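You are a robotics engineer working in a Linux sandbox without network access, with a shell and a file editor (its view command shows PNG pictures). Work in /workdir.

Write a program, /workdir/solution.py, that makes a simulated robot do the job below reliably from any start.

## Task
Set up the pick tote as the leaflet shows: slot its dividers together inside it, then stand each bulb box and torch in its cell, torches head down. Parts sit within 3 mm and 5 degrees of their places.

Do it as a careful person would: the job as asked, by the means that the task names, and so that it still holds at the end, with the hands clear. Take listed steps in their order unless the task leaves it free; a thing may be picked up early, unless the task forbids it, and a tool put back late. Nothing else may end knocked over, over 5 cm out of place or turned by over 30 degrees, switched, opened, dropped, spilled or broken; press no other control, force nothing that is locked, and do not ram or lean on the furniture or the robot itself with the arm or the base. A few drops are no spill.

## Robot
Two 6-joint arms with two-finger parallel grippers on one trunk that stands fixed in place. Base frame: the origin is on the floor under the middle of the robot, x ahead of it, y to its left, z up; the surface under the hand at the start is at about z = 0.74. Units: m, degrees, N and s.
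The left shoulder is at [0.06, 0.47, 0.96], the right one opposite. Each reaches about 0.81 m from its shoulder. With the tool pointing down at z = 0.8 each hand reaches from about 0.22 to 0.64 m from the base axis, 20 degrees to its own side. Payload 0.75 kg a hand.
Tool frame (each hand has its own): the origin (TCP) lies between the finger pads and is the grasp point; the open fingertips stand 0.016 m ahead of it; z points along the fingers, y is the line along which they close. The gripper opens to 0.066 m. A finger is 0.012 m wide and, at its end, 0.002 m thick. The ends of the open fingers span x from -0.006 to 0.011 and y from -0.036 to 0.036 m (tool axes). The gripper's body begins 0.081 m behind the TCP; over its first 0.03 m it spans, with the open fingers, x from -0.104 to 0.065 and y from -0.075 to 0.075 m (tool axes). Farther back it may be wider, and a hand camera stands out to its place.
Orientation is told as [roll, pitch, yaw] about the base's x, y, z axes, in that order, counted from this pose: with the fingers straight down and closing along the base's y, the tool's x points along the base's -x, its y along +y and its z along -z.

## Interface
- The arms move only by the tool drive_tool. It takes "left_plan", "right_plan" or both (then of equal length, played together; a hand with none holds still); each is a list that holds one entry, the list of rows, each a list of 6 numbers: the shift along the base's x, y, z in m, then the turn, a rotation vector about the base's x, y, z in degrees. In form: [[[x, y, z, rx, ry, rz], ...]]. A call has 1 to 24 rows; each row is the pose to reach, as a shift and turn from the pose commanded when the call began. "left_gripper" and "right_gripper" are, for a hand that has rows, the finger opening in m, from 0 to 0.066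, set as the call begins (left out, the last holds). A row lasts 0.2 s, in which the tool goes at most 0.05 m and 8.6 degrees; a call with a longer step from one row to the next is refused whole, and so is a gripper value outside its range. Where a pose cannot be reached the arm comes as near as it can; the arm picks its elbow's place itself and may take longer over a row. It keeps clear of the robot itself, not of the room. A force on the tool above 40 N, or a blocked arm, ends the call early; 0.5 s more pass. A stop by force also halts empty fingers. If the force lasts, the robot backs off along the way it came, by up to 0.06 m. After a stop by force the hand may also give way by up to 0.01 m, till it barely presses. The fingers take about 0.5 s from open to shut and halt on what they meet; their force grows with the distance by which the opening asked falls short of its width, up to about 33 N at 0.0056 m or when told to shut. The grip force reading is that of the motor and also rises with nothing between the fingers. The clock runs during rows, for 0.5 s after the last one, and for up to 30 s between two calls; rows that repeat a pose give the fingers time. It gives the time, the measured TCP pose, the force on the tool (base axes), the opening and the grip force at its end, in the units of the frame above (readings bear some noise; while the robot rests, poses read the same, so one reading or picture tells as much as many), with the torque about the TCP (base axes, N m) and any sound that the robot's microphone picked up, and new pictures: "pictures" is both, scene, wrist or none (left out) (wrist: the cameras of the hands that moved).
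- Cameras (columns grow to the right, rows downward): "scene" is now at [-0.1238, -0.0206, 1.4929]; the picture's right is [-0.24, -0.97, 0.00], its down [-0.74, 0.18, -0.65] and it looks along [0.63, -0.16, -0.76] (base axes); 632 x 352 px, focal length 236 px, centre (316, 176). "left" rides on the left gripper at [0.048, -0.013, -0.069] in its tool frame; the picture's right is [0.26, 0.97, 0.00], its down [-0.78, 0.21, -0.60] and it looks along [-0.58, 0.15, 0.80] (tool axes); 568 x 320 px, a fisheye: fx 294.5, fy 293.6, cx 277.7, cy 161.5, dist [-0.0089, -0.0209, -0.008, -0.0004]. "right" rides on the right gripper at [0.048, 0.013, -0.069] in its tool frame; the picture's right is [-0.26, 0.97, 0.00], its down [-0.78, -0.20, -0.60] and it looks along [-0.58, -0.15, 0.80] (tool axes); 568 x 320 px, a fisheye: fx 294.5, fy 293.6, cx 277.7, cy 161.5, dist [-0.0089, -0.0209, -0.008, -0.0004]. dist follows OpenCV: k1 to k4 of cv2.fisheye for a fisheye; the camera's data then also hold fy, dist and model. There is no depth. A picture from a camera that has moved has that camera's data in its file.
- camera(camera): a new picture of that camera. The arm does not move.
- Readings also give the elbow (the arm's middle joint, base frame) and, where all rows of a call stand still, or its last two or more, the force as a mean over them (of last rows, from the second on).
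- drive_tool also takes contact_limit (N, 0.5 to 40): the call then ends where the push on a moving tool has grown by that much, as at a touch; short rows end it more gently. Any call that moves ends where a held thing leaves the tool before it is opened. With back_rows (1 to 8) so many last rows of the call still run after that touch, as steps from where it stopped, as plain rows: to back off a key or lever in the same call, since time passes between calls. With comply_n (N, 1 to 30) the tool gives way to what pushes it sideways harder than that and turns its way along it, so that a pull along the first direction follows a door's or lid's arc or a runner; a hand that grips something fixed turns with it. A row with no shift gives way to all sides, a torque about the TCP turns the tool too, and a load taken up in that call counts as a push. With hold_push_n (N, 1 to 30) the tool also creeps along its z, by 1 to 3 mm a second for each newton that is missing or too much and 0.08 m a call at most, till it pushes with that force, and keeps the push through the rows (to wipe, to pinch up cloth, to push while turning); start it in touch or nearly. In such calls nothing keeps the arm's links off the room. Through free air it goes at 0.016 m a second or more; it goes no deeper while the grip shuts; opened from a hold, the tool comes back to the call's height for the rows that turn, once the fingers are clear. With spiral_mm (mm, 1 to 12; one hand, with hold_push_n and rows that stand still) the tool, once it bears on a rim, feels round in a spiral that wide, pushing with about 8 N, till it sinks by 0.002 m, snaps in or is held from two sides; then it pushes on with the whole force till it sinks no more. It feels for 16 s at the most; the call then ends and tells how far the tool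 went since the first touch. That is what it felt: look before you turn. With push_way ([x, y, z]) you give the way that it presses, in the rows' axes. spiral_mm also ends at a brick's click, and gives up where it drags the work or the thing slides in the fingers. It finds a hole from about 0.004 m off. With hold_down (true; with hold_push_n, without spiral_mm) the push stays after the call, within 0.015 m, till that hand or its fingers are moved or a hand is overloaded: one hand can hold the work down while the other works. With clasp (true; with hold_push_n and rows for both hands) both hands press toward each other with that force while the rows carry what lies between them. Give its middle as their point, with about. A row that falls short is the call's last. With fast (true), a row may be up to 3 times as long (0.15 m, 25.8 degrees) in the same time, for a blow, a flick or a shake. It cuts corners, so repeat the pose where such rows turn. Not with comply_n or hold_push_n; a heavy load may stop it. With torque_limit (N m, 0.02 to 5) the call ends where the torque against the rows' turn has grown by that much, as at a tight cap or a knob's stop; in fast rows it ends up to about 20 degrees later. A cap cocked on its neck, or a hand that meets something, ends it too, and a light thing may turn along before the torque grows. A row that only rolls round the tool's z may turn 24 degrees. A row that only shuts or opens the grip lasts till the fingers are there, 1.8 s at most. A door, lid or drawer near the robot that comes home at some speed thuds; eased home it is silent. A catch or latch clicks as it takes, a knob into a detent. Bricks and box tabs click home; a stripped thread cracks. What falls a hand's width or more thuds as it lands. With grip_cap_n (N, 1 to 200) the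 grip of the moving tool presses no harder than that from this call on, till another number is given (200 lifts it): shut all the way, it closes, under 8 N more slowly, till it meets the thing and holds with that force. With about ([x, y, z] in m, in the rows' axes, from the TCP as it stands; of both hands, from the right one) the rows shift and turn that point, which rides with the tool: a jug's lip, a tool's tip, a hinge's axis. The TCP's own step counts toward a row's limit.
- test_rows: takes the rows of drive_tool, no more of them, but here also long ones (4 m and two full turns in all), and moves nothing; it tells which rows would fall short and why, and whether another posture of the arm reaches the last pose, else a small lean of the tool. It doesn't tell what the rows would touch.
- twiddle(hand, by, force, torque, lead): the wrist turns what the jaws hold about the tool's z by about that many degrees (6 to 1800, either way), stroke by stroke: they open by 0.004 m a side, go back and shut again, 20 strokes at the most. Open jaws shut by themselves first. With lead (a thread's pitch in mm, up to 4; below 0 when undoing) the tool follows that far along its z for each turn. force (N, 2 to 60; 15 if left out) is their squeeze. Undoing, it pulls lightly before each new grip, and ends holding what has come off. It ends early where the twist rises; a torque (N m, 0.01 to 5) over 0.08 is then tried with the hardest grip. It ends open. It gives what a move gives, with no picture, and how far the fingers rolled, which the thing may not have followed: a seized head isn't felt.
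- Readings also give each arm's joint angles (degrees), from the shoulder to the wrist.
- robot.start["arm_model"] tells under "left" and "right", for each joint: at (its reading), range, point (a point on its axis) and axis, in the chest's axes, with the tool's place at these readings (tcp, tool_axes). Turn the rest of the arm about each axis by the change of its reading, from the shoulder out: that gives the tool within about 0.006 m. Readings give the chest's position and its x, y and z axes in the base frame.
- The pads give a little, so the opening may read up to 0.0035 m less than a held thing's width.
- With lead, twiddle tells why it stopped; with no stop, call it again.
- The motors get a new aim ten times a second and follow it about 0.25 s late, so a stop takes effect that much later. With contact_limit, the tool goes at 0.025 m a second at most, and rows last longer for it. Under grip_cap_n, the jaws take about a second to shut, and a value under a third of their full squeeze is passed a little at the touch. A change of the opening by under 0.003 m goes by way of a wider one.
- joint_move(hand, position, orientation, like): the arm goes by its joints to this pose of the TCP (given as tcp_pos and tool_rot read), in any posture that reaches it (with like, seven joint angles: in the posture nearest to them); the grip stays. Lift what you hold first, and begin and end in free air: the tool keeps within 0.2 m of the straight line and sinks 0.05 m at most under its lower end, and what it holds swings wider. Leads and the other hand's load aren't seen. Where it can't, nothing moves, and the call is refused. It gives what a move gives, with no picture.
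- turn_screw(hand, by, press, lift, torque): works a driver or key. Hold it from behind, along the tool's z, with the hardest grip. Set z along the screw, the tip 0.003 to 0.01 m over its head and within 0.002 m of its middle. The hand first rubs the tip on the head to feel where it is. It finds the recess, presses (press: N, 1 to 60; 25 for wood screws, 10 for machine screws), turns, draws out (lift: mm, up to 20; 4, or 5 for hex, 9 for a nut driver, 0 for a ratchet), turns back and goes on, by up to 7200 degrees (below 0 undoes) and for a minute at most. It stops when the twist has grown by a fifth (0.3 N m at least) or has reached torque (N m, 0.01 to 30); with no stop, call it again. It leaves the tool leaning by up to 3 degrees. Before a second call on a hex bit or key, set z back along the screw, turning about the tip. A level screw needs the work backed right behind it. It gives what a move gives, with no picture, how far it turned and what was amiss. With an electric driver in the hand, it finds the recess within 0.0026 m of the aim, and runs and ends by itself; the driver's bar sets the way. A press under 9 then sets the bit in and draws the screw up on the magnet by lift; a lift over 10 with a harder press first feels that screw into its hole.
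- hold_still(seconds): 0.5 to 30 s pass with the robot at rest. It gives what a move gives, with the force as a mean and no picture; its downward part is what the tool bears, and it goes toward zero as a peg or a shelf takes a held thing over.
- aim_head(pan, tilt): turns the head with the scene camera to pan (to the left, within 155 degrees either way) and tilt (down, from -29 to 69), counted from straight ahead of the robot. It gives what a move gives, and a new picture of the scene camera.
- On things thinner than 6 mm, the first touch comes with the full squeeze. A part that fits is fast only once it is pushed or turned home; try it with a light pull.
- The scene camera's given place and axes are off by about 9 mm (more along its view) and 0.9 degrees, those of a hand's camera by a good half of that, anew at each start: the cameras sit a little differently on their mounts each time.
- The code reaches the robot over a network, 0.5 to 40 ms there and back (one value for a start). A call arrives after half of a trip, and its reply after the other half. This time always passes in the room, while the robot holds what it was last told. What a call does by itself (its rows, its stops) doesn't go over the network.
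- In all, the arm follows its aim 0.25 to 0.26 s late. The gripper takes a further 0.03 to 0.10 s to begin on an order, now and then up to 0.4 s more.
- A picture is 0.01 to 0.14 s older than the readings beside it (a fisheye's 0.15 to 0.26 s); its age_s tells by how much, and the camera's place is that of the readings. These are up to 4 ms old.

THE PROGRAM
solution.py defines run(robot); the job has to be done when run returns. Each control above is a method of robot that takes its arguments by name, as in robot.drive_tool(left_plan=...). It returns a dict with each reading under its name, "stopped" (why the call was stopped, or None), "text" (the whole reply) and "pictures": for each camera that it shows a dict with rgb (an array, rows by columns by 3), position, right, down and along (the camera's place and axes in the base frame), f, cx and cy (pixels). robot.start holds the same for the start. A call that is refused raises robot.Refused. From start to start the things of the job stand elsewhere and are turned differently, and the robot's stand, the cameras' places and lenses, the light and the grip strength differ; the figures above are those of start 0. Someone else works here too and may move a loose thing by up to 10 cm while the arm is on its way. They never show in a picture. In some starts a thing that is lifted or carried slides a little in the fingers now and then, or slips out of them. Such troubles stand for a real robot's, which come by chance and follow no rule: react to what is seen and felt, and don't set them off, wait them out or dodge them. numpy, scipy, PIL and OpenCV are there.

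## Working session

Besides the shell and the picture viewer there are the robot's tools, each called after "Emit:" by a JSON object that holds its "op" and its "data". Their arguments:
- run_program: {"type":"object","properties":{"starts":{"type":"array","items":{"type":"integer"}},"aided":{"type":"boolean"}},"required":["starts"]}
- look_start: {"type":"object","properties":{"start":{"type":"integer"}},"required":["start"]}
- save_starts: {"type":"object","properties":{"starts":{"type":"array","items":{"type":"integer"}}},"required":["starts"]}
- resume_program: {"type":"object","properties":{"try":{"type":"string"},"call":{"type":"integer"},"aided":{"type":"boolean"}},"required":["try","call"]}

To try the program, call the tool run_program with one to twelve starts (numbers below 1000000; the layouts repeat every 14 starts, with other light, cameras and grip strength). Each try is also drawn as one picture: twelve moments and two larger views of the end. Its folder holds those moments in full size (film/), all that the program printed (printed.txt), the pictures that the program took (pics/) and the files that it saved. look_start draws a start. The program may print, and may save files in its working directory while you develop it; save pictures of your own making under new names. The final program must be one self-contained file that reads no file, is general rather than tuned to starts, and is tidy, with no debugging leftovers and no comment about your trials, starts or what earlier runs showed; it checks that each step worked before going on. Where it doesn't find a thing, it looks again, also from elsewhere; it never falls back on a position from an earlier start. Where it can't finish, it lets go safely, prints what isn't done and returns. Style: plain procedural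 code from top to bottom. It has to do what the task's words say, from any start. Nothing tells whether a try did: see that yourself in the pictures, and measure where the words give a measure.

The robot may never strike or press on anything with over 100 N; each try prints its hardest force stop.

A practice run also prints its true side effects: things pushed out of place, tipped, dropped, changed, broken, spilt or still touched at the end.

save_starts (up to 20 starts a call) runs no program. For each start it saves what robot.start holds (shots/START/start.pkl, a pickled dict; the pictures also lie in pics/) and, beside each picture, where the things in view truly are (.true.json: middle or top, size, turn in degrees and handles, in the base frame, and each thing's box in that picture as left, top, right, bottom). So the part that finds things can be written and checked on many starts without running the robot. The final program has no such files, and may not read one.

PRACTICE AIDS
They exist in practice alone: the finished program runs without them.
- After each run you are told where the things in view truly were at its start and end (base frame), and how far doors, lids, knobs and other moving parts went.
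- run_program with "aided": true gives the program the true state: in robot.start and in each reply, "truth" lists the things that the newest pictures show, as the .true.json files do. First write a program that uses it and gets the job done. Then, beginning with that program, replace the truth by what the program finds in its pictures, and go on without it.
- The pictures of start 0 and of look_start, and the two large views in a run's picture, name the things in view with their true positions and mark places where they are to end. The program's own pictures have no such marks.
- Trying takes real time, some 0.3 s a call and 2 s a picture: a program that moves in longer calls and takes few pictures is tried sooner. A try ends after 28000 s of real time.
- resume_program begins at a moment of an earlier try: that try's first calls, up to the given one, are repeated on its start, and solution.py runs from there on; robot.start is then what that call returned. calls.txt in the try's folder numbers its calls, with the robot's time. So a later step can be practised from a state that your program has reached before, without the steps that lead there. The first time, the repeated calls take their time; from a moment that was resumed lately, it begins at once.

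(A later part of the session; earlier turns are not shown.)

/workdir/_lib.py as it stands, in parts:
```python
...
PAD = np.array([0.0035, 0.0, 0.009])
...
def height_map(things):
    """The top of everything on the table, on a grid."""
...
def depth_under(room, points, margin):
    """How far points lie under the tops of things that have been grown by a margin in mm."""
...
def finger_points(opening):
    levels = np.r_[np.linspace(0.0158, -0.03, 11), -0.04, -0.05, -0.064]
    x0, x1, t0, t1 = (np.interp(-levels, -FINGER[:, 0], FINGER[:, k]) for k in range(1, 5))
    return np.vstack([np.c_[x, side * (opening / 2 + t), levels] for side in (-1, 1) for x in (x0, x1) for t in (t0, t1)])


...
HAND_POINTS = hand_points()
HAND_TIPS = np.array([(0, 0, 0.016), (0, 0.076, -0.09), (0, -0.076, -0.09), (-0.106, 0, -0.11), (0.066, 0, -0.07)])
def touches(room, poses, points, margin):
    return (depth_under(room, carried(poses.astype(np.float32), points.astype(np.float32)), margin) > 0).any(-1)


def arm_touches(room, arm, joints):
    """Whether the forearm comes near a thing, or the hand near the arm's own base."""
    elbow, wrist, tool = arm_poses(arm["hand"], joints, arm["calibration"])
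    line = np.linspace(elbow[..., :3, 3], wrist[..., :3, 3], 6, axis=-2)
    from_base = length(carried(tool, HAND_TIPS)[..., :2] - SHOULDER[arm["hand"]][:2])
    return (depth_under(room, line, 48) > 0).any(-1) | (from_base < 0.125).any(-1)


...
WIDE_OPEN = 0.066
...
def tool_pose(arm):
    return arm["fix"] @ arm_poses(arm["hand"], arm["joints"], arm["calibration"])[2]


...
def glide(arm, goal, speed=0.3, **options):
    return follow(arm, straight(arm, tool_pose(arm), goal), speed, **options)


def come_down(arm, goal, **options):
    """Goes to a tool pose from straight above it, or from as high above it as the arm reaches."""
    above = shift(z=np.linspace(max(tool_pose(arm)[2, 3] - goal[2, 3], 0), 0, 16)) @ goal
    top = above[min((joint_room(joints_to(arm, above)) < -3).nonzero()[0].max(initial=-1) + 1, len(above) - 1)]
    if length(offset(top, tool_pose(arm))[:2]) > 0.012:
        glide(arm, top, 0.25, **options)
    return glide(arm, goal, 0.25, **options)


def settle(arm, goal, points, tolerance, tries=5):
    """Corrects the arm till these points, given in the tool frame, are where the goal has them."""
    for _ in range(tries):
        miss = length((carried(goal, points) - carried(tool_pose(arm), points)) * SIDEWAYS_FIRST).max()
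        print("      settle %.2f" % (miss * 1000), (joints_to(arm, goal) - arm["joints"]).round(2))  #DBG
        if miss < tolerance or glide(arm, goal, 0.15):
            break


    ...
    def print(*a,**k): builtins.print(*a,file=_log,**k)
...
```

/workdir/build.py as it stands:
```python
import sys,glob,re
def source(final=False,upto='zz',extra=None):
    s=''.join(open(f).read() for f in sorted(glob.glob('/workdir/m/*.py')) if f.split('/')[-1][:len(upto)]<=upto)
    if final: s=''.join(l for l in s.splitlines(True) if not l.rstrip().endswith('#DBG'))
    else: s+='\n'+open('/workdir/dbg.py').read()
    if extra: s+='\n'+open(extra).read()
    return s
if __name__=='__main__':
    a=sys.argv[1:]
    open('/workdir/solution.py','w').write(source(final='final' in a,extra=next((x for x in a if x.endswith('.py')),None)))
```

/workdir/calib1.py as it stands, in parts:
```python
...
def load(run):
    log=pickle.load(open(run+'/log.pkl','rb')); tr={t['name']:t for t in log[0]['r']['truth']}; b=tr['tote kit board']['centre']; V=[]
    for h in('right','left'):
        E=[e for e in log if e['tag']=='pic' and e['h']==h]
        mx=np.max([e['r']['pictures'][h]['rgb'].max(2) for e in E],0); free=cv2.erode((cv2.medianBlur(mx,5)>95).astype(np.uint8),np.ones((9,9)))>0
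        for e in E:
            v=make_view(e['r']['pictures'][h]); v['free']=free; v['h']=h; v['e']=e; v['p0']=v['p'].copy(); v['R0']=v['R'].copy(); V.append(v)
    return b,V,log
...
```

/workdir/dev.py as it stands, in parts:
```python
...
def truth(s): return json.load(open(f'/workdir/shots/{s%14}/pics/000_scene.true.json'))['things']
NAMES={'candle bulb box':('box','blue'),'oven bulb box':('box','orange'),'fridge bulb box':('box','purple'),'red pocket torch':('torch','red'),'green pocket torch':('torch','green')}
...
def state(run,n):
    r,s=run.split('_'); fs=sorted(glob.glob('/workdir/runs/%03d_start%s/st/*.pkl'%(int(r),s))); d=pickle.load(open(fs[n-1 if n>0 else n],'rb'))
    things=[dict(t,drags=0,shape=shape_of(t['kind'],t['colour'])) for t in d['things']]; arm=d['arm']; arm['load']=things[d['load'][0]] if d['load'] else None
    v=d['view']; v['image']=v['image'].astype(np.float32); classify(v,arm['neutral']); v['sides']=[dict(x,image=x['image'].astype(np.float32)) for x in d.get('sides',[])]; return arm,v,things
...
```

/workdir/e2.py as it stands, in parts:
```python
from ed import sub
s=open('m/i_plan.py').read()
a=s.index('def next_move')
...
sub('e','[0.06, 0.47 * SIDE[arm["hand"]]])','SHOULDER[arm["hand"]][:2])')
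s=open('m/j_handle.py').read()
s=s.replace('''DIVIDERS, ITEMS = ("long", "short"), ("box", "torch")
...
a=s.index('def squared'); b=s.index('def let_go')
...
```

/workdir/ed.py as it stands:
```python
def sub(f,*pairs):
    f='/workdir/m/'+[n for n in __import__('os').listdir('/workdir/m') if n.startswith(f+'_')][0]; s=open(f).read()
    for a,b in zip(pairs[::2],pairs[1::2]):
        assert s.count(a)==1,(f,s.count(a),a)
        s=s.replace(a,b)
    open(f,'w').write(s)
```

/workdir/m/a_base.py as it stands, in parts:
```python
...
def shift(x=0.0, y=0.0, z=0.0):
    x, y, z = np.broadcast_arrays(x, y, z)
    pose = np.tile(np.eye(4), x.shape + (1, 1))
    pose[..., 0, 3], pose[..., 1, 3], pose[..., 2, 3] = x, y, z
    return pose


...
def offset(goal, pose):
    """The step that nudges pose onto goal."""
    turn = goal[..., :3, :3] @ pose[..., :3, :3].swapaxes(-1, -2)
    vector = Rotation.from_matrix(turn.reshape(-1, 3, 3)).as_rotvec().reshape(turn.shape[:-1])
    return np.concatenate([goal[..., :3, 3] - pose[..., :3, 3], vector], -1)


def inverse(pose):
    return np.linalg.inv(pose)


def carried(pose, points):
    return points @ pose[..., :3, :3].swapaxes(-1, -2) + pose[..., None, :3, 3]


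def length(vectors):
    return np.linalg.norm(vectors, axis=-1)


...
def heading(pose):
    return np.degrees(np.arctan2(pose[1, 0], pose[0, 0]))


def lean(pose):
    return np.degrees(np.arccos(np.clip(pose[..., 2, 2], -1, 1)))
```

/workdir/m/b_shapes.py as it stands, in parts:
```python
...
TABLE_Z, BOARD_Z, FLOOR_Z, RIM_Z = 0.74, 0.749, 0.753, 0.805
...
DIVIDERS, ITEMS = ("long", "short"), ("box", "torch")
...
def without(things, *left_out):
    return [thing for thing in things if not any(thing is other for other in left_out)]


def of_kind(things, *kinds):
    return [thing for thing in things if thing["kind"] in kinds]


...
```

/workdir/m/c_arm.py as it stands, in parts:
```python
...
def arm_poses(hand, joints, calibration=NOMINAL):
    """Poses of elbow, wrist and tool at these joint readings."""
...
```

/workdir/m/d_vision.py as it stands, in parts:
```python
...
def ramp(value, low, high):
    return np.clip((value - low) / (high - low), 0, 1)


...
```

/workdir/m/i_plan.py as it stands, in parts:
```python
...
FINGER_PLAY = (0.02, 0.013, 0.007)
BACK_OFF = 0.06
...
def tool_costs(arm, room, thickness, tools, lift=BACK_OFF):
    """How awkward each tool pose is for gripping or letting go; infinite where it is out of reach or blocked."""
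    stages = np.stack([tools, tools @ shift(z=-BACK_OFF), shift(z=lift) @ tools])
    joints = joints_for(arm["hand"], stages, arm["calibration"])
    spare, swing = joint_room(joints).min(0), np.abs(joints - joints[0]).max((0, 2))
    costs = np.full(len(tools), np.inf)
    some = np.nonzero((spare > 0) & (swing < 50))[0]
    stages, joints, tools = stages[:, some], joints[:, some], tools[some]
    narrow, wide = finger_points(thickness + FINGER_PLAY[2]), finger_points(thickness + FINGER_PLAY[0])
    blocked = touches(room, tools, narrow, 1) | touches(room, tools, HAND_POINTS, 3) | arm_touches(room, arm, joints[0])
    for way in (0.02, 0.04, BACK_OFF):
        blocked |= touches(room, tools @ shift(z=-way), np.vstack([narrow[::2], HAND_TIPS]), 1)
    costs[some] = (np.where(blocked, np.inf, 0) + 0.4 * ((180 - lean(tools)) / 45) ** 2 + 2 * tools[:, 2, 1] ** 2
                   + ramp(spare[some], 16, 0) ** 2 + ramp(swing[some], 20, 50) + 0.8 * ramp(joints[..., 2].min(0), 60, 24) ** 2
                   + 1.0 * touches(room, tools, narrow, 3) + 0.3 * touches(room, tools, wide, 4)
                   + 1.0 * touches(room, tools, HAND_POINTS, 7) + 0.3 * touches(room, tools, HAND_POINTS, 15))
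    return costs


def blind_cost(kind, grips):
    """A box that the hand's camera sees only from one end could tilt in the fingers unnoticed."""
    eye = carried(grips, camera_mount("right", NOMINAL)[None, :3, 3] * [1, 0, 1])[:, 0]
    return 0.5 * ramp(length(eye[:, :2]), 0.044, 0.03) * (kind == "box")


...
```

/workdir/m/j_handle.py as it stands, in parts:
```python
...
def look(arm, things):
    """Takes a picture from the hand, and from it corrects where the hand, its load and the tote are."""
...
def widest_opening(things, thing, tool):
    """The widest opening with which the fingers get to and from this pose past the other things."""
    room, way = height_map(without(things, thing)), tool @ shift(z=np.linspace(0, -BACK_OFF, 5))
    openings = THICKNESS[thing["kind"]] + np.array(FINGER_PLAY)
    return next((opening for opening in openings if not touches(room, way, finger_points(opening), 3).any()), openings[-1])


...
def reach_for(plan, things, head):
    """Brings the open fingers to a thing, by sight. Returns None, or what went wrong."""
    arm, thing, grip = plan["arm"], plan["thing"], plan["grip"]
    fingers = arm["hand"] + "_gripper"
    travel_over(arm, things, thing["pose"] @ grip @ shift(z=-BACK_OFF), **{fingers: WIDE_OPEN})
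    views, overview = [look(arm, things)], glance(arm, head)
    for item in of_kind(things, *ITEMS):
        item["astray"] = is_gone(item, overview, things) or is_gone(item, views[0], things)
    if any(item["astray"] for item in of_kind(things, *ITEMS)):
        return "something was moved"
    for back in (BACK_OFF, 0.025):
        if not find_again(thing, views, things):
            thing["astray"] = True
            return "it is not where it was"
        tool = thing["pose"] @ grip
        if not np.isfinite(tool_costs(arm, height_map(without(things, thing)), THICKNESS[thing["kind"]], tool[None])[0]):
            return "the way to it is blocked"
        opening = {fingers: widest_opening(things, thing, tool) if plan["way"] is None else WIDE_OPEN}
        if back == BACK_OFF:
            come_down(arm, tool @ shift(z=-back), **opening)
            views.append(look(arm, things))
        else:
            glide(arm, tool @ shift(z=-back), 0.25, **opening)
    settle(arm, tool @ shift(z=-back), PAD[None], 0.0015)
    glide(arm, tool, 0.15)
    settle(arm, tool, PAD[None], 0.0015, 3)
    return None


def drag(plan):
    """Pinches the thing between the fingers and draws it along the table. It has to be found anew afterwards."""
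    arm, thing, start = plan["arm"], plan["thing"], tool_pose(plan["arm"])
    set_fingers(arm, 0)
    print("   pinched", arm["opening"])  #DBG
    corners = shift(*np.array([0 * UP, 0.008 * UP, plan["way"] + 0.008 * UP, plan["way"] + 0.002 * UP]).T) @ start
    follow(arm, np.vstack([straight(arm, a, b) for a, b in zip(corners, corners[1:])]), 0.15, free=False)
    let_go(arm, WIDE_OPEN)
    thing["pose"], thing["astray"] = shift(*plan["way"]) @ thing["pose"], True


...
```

```bash
cd /workdir && export OMP_NUM_THREADS=1; grep -n -A32 "PLAN orange bulb box \[0.29 0.22" runs/016_start25/dbg.txt | grep -v "^[0-9]*-head\|stops so far\|^[0-9]*-stopped in" | cut -c1-30,140-330 | grep -v "^[0-9]*-$" | head -30;  grep -A12 "PLAN orange bulb box \[0.29 0.22" runs/016_start25/dbg.txt | cut -c1-140
```

```text
450:PLAN orange bulb box [0.29
451-  look 60 left t=571 [ -0.
452-   anchor left blur 2.9 [(
453-   tote 7/7 [ 0.3 -0.4 -0.
454-      track orange 81/254 
455-      track orange 103/254
456-      track orange 251/255
457-  look 61 left t=575 [  2.
458-   anchor left blur 2.8 [(
459-   tote 0/0 [ 0.3 -0.5  0.
460-      track orange 418/433
461-      track orange 427/435
462-   STOP left stopped in roommanded pose is now the measured one [ -1.83  29.14 121.89 -49.54  64.02 -26.33] [  1.37  25.68 120.45 -47.51  64.73 -29.22] s: [[1.0, -0.0001, 0.0001], [0.0001, 1.0, 0.0001], [-0.0001, -0.0
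466-      settle 27.37 [-2.8  
467-   STOP left stopped in roommanded pose is now the measured one [ -1.83  29.14 121.89 -49.54  64.02 -26.33] [  1.35  25.67 120.58 -48.05  64.4  -28.92] est axes: [[1.0, 0.0, 0.0002], [0.0, 1.0, 0.0002], [-0.0002, -0.0
471-   STOP left stopped in roommanded pose is now the measured one [ -4.67  31.42 123.32 -53.01  60.64 -24.19] [  0.99  25.44 121.38 -49.56  61.95 -28.31] s: [[1.0, -0.0001, 0.0001], [0.0001, 1.0, 0.0002], [-0.0001, -0.0
475-      settle 46.80 [-5.26 
476-   STOP left stopped in roommanded pose is now the measured one [ -4.67  31.42 123.32 -53.01  60.64 -24.19] [  0.8   25.33 121.68 -50.42  60.98 -27.92] s: [[1.0, -0.0001, 0.0002], [0.0001, 1.0, 0.0002], [-0.0002, -0.0
480-   gripped 0.0 16.7 [36.1 
481-DONE the fingers missed it
482-The orange bulb box: the f
PLAN orange bulb box [0.29 0.22 0.77] lean 88 left cost 0.9 tilt 46 slant 0.01 None
  look 60 left t=571 [ -0.  10. 117. -42.  81. -44.] w 0.0660
   anchor left blur 2.9 [(417, 466)] [-0.3  -0.11 -0.02 -0.02  0.16  0.05] True
   tote 7/7 [ 0.3 -0.4 -0.  -0.   0.   0. ]
      track orange 81/254 [-0.1  0.2 -0.1  0.   0.  -0.3]
      track orange 103/254 [-2.1 -2.5  1.1  0.5  1.3 -0.3]
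      track orange 251/255 [ 5.1  9.3  0.4 -1.1  0.5 -0.4]
  look 61 left t=575 [  2.  26. 119. -45.  69. -30.] w 0.0619
   anchor left blur 2.8 [(166, 166)] [ 0.13 -0.23 -0.08 -0.05 -0.   -0.14] True
   tote 0/0 [ 0.3 -0.5  0.  -0.  -0.   0. ]
      track orange 418/433 [-0.  -0.3  0.  -0.6  0.   0.1]
      track orange 427/435 [-0.  -0.5 -0.2 -0.8 -0.2  0.2]
   STOP left stopped in row 5 (left hand): the force on the tool passed its limit at 53 N (the readings are from after the stop); the comman
```

```bash
cd /workdir && export OMP_NUM_THREADS=1; grep "^feeder\|^gun\|^leaflet\|^kit" runs/016_start25/dbg.txt; python3 - <<'E'
from dev import *
arm,v,T=state('16_25',61)
print(tool_pose(arm))
print([(t['kind'],t['pose'][:3,3],heading(t['pose'])) for t in T if t['kind'] in('feeder','gun','leaflet','board')])
for t in truth(25):
    if t['name'] not in NAMES and 'divider' not in t['name']: print({k:t[k] for k in t if k in('name','centre','size','yaw','top')})
im=cv2.imread('shots/11/pics/000_scene.png'); cv2.imwrite('view/a.png',cv2.resize(im,None,fx=2,fy=2,interpolation=cv2.INTER_CUBIC))
E
sed -n 141,151p m/b_shapes.py; sed -n 92,104p m/b_shapes.py
```

```text
kit [ 0.4  -0.03  0.75] -0.9139959261408521 0.6517868953242497
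leaflet [0.66 0.1  0.74] 1.9754566263536184 0.4062692131961722
gun [ 0.62 -0.56  0.74] 2.7441663481453284 0.19534777171480097
feeder [0.53 0.52 0.74] -5.22894205906065 0.3231456285239632
[[-0.33 -0.87 -0.37  0.36]
 [-0.59  0.5  -0.64  0.35]
 [ 0.74  0.01 -0.68  0.82]
 [ 0.    0.    0.    1.  ]]
[('board', array([ 0.4 , -0.03,  0.75]), np.float64(-0.9139959261408521)), ('leaflet', array([0.63, 0.1 , 0.74]), np.float64(-2.672329055602304)), ('gun', array([ 0.62, -0.56,  0.74]), np.float64(1.2504141742028452)), ('feeder', array([0.54, 0.52, 0.74]), np.float64(-2.460745638826187))]
{'name': 'pick tote', 'centre': [0.416, -0.03, 0.777], 'size': [0.249, 0.132, 0.057], 'yaw': -90.0}
{'name': 'tote kit board', 'centre': [0.393, -0.03, 0.751], 'size': [0.8, 0.29, 0.023], 'yaw': -90.0}
{'name': 'tote leaflet', 'centre': [0.708, 0.102, 0.873], 'size': [0.42, 0.193, 0.265], 'yaw': -92.0}
def tape_gun_shape():
    return make_shape([drum(0, 0.055, 0.056, 0.055, "tape"), drum(0.056, 0.037, 0.06, 0.037, "handle"),
                       block(-0.187, -0.061, -0.041, -0.017, 0.008, 0.046, "handle"),
                       drum(0, 0.011, 0.056, 0.011, "black", 0.105, -0.057)], 400)


def feeder_shape():
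    return make_shape([block(-0.06, 0.06, -0.06, 0.06, 0, 0.073, "black"), block(-0.075, 0.04, -0.038, 0.038, 0.073, 0.076, "white")])


# Cross sections of a finger: z in the tool frame, its extent along x, and its extent outward from the opening.
def board_shape():
    parts = [block(-BOARD_HALF[0], BOARD_HALF[0], -BOARD_HALF[1], BOARD_HALF[1], TABLE_Z - BOARD_Z, 0, "board")]
    parts += [block(x + s * 0.002, x + s * 0.006, y - 0.025, y + 0.025, 0, 0.013, "black")
              for _, x, y in STANDS for s in (-1, 1)]
    return make_shape(parts, 900)


def table_shape():
    """The table's top, with patches only on the strip round the board."""
    shape = make_shape([block(-0.25, 0.55, -1.0, 1.0, -0.04, TABLE_Z - BOARD_Z, "wood")], 5000)
    return only_patches(shape, (np.abs(shape["points"][:, :2]) < BOARD_HALF + 0.045).all(1))
```

View /workdir/view/a.png

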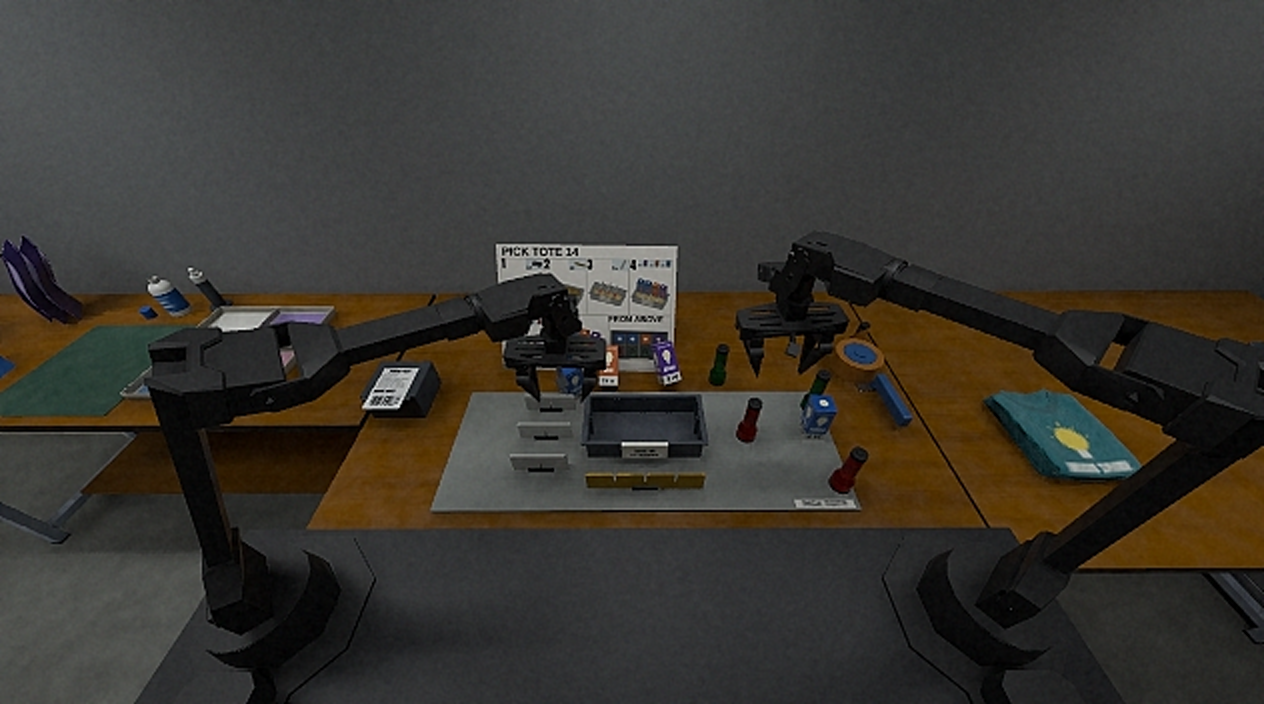

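```bash
cd /workdir && export OMP_NUM_THREADS=1; ls runs/016_start25/film | head -20; grep -n " 57[4-9]\.\| 58[0-9]\." runs/016_start25/calls.txt | cut -c1-220 | head -12; python3 - <<'E'
from dev import *
arm,v,T=state('16_25',61)
box=[t for t in T if t['colour']=='orange'][0]
room=height_map(without(T,box))
for j in ([1.37,25.68,120.45,-47.51,64.73,-29.22],[-1.83,29.14+1,121.89+.6,-49.54,64.02,-26.33],[-4.67,31.42+1,123.32+.6,-53.01,60.64,-24.19]):
    tool=arm['fix']@arm_poses('left',np.array(j),arm['calibration'])[2]
    P=carried(tool,HAND_POINTS); d=depth_under(room,P,0); print(tool[:3,3],d.max(),P[d.argmax()],HAND_POINTS[d.argmax()], 'feeder', depth_under(height_map(of_kind(T,'feeder')),P[P[:,2]>0.78],20).max())
print([(t['colour'],t['pose'][:3,3]) for t in of_kind(T,*ITEMS)])
print([(t['name'],t['centre']) for t in v['truth']])
E
```

```text
00_0s.png
01_52s.png
02_113s.png
03_157s.png
04_238s.png
05_346s.png
06_492s.png
07_594s.png
08_714s.png
09_795s.png
10_943s.png
11_1075s.png
316:316 574.0 s drive_tool
317:317 575.0 s hold_still
318:318 575.0 s camera
319:319 576.7 s drive_tool
320:320 578.5 s drive_tool
321:321 580.2 s drive_tool
322:322 582.0 s drive_tool
323:323 583.3 s drive_tool
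324:324 584.8 s drive_tool
325:325 587.3 s drive_tool
326:326 589.5 s drive_tool
[0.37 0.34 0.82] -0.020066488155446427 [0.47 0.48 0.84] [-0.11 -0.02 -0.14] feeder 0.02377235981128245
[0.34 0.33 0.79] -0.028154050716672763 [0.43 0.43 0.77] [-0.11 -0.02 -0.09] feeder 0.03484961685420451
[0.33 0.31 0.78] -0.011564337121927282 [0.42 0.41 0.75] [-0.11 -0.02 -0.09] feeder -0.024602260502991302
[('blue', array([0.31, 0.06, 0.75])), ('blue', array([ 0.43, -0.39,  0.75])), ('orange', array([0.29, 0.23, 0.77])), ('purple', array([ 0.45, -0.12,  0.75])), ('red', array([ 0.42, -0.25,  0.75])), ('green', array([ 0.49, -0.41,  0.75])), ('green', array([ 0.59, -0.22,  0.74])), ('red', array([ 0.3 , -0.4 ,  0.75]))]
[('long divider', [0.418, -0.03, 0.778]), ('short divider', [0.419, -0.087, 0.778]), ('short divider', [0.418, 0.027, 0.778]), ('short divider', [0.418, -0.03, 0.778]), ('candle bulb box', [0.423, -0.388, 0.796]), ('candle bulb box', [0.299, 0.06, 0.796]), ('oven bulb box', [0.301, 0.266, 0.77]), ('fridge bulb box', [0.447, -0.115, 0.8]), ('red pocket torch', [0.413, -0.247, 0.805]), ('green pocket torch', [0.489, -0.407, 0.805]), ('green pocket torch', [0.58, -0.211, 0.796]), ('red pocket torch', [0.298, -0.406, 0.805]), ('shipping label', [0.493, 0.515, 0.815]), ('label feeder', [0.519, 0.515, 0.777]), ('pick tote', [0.416, -0.03, 0.777]), ('tote kit board', [0.393, -0.03, 0.751])]
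```

```bash
cd /workdir && export OMP_NUM_THREADS=1; python3 - <<'E'
from dev import *
for run in '16_12 16_17 16_18 16_20 16_21 16_22 16_23 16_24 16_25'.split():
    r,s=run.split('_'); tr={}
    for f in sorted(glob.glob('runs/%03d_start%s/st/*.pkl'%(int(r),s)))[::3]:
        d=pickle.load(open(f,'rb'))
        for t in d['view'].get('truth') or []: tr.setdefault(t['name'],t)
    T=d['things']; B=np.array(tr['tote kit board']['centre'])*[1,1,0]+[0,0,BOARD_Z]; M=shift(*B)@inverse(T[1]['pose'])
    e={t['kind']:M@t['pose'] for t in T}
    out=run
    for k,n in (('feeder','label feeder'),('gun','tape gun'),('leaflet','tote leaflet')):
        out+=' | %s '%k+(str((e[k][:2,3]*1e3).round())+' %.0f'%heading(e[k]) if k in e else 'none')+(' true %s %s'%(tr[n]['centre'][:2],tr[n]['yaw']) if n in tr else '')
    print(out)
print(tr.keys()); print(tr['label feeder'],tr['shipping label'],tr.get('tape gun'))
E
grep -n "^def " m/h_items.py; grep -n "def obstacles" -A6 m/h_items.py; grep -n "def find_items" -A22 m/h_items.py
```

```text
16_12 | feeder [630. 617.] -2 true [0.619, 0.615] -90.0 | gun [ 714. -456.] 2 | leaflet [749. 114.] 9 true [0.839, 0.13] -81.0
16_17 | feeder [565. 517.] -0 true [0.569, 0.515] -90.0 | gun [ 665. -553.] 2 | leaflet [705.  32.] -6 true [0.797, 0.022] -97.0
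16_18 | feeder [568. 517.] -0 true [0.569, 0.515] -90.0 | gun [ 666. -551.] 2 | leaflet [693.  29.] 4 true [0.784, 0.035] -86.0
16_20 | feeder [567. 367.] 0 true [0.569, 0.365] -90.0 | gun [ 666. -702.] 1 | leaflet [ 682. -208.] 9 true [0.772, -0.194] -80.0
16_21 | feeder [516. 418.] -1 true [0.519, 0.415] -90.0 | gun [ 616. -652.] 4 | leaflet [ 648. -218.] -1 true [0.739, -0.221] -91.0
16_22 | feeder [565. 517.] 0 true [0.569, 0.515] -90.0 | gun [ 667. -552.] 2 | leaflet [ 710. -123.] 12 true [0.798, -0.105] -78.0
16_23 | feeder [514. 417.] -1 true [0.519, 0.415] -90.0 | gun [ 617. -652.] 2 | leaflet [ 648. -186.] -6 true [0.739, -0.196] -96.0
16_24 | feeder [566. 567.] -2 true [0.569, 0.565] -90.0 | gun [ 665. -503.] 1 | leaflet [703.  45.] 6 true [0.793, 0.055] -84.0
16_25 | feeder [519. 519.] -2 true [0.519, 0.515] -90.0 | gun [ 616. -554.] 2 | leaflet [617. 104.] -2 true [0.708, 0.102] -92.0
dict_keys(['long divider', 'short divider', 'candle bulb box', 'oven bulb box', 'fridge bulb box', 'red pocket torch', 'green pocket torch', 'pick tote', 'tote kit board', 'shipping label', 'label feeder', 'tote leaflet', 'blue tape gun'])
{'name': 'label feeder', 'centre': [0.519, 0.515, 0.777], 'size': [0.12, 0.118, 0.075], 'yaw': -90.0, 'tilt': 0, 'foot_top_z': [0.74, 0.815]} {'name': 'shipping label', 'centre': [0.493, 0.515, 0.815], 'size': [0.076, 0.114, 0.0], 'yaw': -90.0, 'tilt': 0, 'foot_top_z': [0.814, 0.816]} None
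11:def middle(thing):
15:def rested(thing, ground, poses):
20:def lying_poses(thing, ground, places):
27:def cropped(view, point, radius):
38:def hidden_share(view, thing, others, distance):
50:def likely_places(thing, views, others, count):
74:def colour_judge(thing, views, others, point, radius):
85:def search_near(thing, views, others, ground, point):
105:def sharpen(thing, views, things, doubt):
120:def obstacles(things, thing):
124:def search_item(thing, views, things):
141:def make_items():
146:def find_items(items, views, things):
120:def obstacles(things, thing):
121-    return [other for other in without(things, thing) if other["kind"] not in ("table", "board")]
122-
123-
124-def search_item(thing, views, things):
125-    """Looks for a thing all over the table. Returns whether it was found."""
126-    others, ground = obstacles(things, thing), ground_map(things)
146:def find_items(items, views, things):
147-    """Adds to things the items that these views show. Those that they don't show, or only poorly, are marked as astray."""
148-    for thing in of_kind(things, "leaflet", "gun", "feeder"):
149-        fit_edges(thing, views, [thing], things, spread(15, 10, 0.1, 0.05, 0.05, 3), (14, 8, 4, 2))
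150-    for item in items:
151-        item["astray"] = not search_item(item, views, things)
152-        if not item["astray"]:
153-            things.append(item)
154-    for item in of_kind(things, "box", "torch"):
155-        item["astray"] = sharpen(item, views, things, spread(2, 2, 2, 3, 3, 6)) < 0.4
```

```bash
cd /workdir && export OMP_NUM_THREADS=1; cat > e1.py <<'E'
from ed import sub
s=open('m/i_plan.py').read()
a=s.index('    costs = np.full(len(tools), np.inf)\n'); b=s.index('def blind_cost')
s=s[:a]+'''    narrow, wide = finger_points(thickness + FINGER_PLAY[2]), finger_points(thickness + FINGER_PLAY[0])
    costs, some = np.full(len(tools), np.inf), np.nonzero((spare > 0) & (swing < 50))[0]
    some = some[~(touches(room, tools[some], narrow, 1) | touches(room, tools[some], HAND_TIPS, 3) | arm_touches(room, arm, joints[0, some]))]
    joints, tools = joints[:, some], tools[some]
    way = (tools @ shift(z=-np.linspace(0, BACK_OFF, 4))[:, None]).astype(np.float32)
    body = carried(way, HAND_POINTS.astype(np.float32))
    close, closer, too_close = ((depth_under(room, body, margin) > 0).any((0, 2)) for margin in (15, 7, 3))
    costs[some] = (np.where(too_close | touches(room, way[1:], narrow[::2], 1).any(0), np.inf, 0) + 1.0 * closer + 0.3 * close
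                   + 1.0 * touches(room, tools, narrow, 3) + 0.3 * touches(room, tools, wide, 4)
                   + 0.4 * ((180 - lean(tools)) / 45) ** 2 + 2 * tools[:, 2, 1] ** 2
                   + ramp(spare[some], 16, 0) ** 2 + ramp(swing[some], 20, 50) + 0.8 * ramp(joints[..., 2].min(0), 60, 24) ** 2)
    return costs


'''+s[b:]
open('m/i_plan.py','w').write(s)
sub('f','''    """Corrects the arm till these points, given in the tool frame, are where the goal has them."""
''','''    """Corrects the arm till these points, given in the tool frame, are where the goal has them. Returns why it was stopped, or None."""
''','''        if miss < tolerance or glide(arm, goal, 0.15):
            break
''','''        stopped = miss > tolerance and glide(arm, goal, 0.15)
        if stopped or miss <= tolerance:
            return stopped or None
    return None
''','''    if length(offset(top, tool_pose(arm))[:2]) > 0.012:
        glide(arm, top, 0.25, **options)
    return glide(arm, goal, 0.25, **options)
''','''    stopped = length(offset(top, tool_pose(arm))[:2]) > 0.012 and glide(arm, top, 0.25, **options)
    return stopped or glide(arm, goal, 0.25, **options)
''')
s=open('m/j_handle.py').read()
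a=s.index('        opening = {fingers:'); b=s.index('def drag(')
s=s[:a]+'''        opening = {fingers: widest_opening(things, thing, tool) if plan["way"] is None else WIDE_OPEN}
        if back == BACK_OFF:
            stopped = come_down(arm, tool @ shift(z=-back), **opening)
            views.append(look(arm, things))
        else:
            stopped = (glide(arm, tool @ shift(z=-back), 0.25, **opening) or settle(arm, tool @ shift(z=-back), PAD[None], 0.0015)
                       or glide(arm, tool, 0.15) or settle(arm, tool, PAD[None], 0.0015, 3))
        if stopped:
            glide(arm, tool @ shift(z=-BACK_OFF), 0.2, free=False)
            return "the hand met something on the way to it"
    return None


'''+s[b:]
open('m/j_handle.py','w').write(s)
E
python3 e1.py; python3 -c "
from dev import *; print(len(HAND_POINTS))"; python3 t10.py 20 17 & python3 t10.py 25 21; wait; grep -n "def reach_for" -A32 m/j_handle.py | tail -20
```

```text
266
25 57s orL 6.0 34>10(lie) | puR 2.3 31>71
20 83s whR 2.0 32>32 | DRAG blue left [0.   0.15 0.  ] 12.5 tilt 38 | blL 4.8 36>36(lie) | orL 1.9 11>11(st) | blR 1.7 36>54 | reR 3.8 20>20(lie)
21 61s whL 2.0 16>16(st) | blR 3.7 12>11(lie) | orL 3.4 0>0(lie) | grR 3.8 26>7(lie) | reR 1.6 21>72
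17 54s whL 1.8 0>0(st) | puR 4.7 19>11(lie) | orL 1.7 54>54 | puR 1.7 48>42 | grR 4.0 31>32(lie) | ~reR 1.7 32>59
248-            return "it is not where it was"
249-        tool = thing["pose"] @ grip
250-        if not np.isfinite(tool_costs(arm, height_map(without(things, thing)), THICKNESS[thing["kind"]], tool[None])[0]):
251-            return "the way to it is blocked"
252-        opening = {fingers: widest_opening(things, thing, tool) if plan["way"] is None else WIDE_OPEN}
253-        if back == BACK_OFF:
254-            stopped = come_down(arm, tool @ shift(z=-back), **opening)
255-            views.append(look(arm, things))
256-        else:
257-            stopped = (glide(arm, tool @ shift(z=-back), 0.25, **opening) or settle(arm, tool @ shift(z=-back), PAD[None], 0.0015)
258-                       or glide(arm, tool, 0.15) or settle(arm, tool, PAD[None], 0.0015, 3))
259-        if stopped:
260-            glide(arm, tool @ shift(z=-BACK_OFF), 0.2, free=False)
261-            return "the hand met something on the way to it"
262-    return None
263-
264-
265-def drag(plan):
266-    """Pinches the thing between the fingers and draws it along the table. It has to be found anew afterwards."""
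267-    arm, thing, start = plan["arm"], plan["thing"], tool_pose(plan["arm"])
```

```bash
cd /workdir && python3 build.py && python3 -c "
import ast,sys; ast.parse(open('solution.py').read())" && python3 -m pyflakes solution.py 2>/dev/null | head
```

```text
(no output)
```

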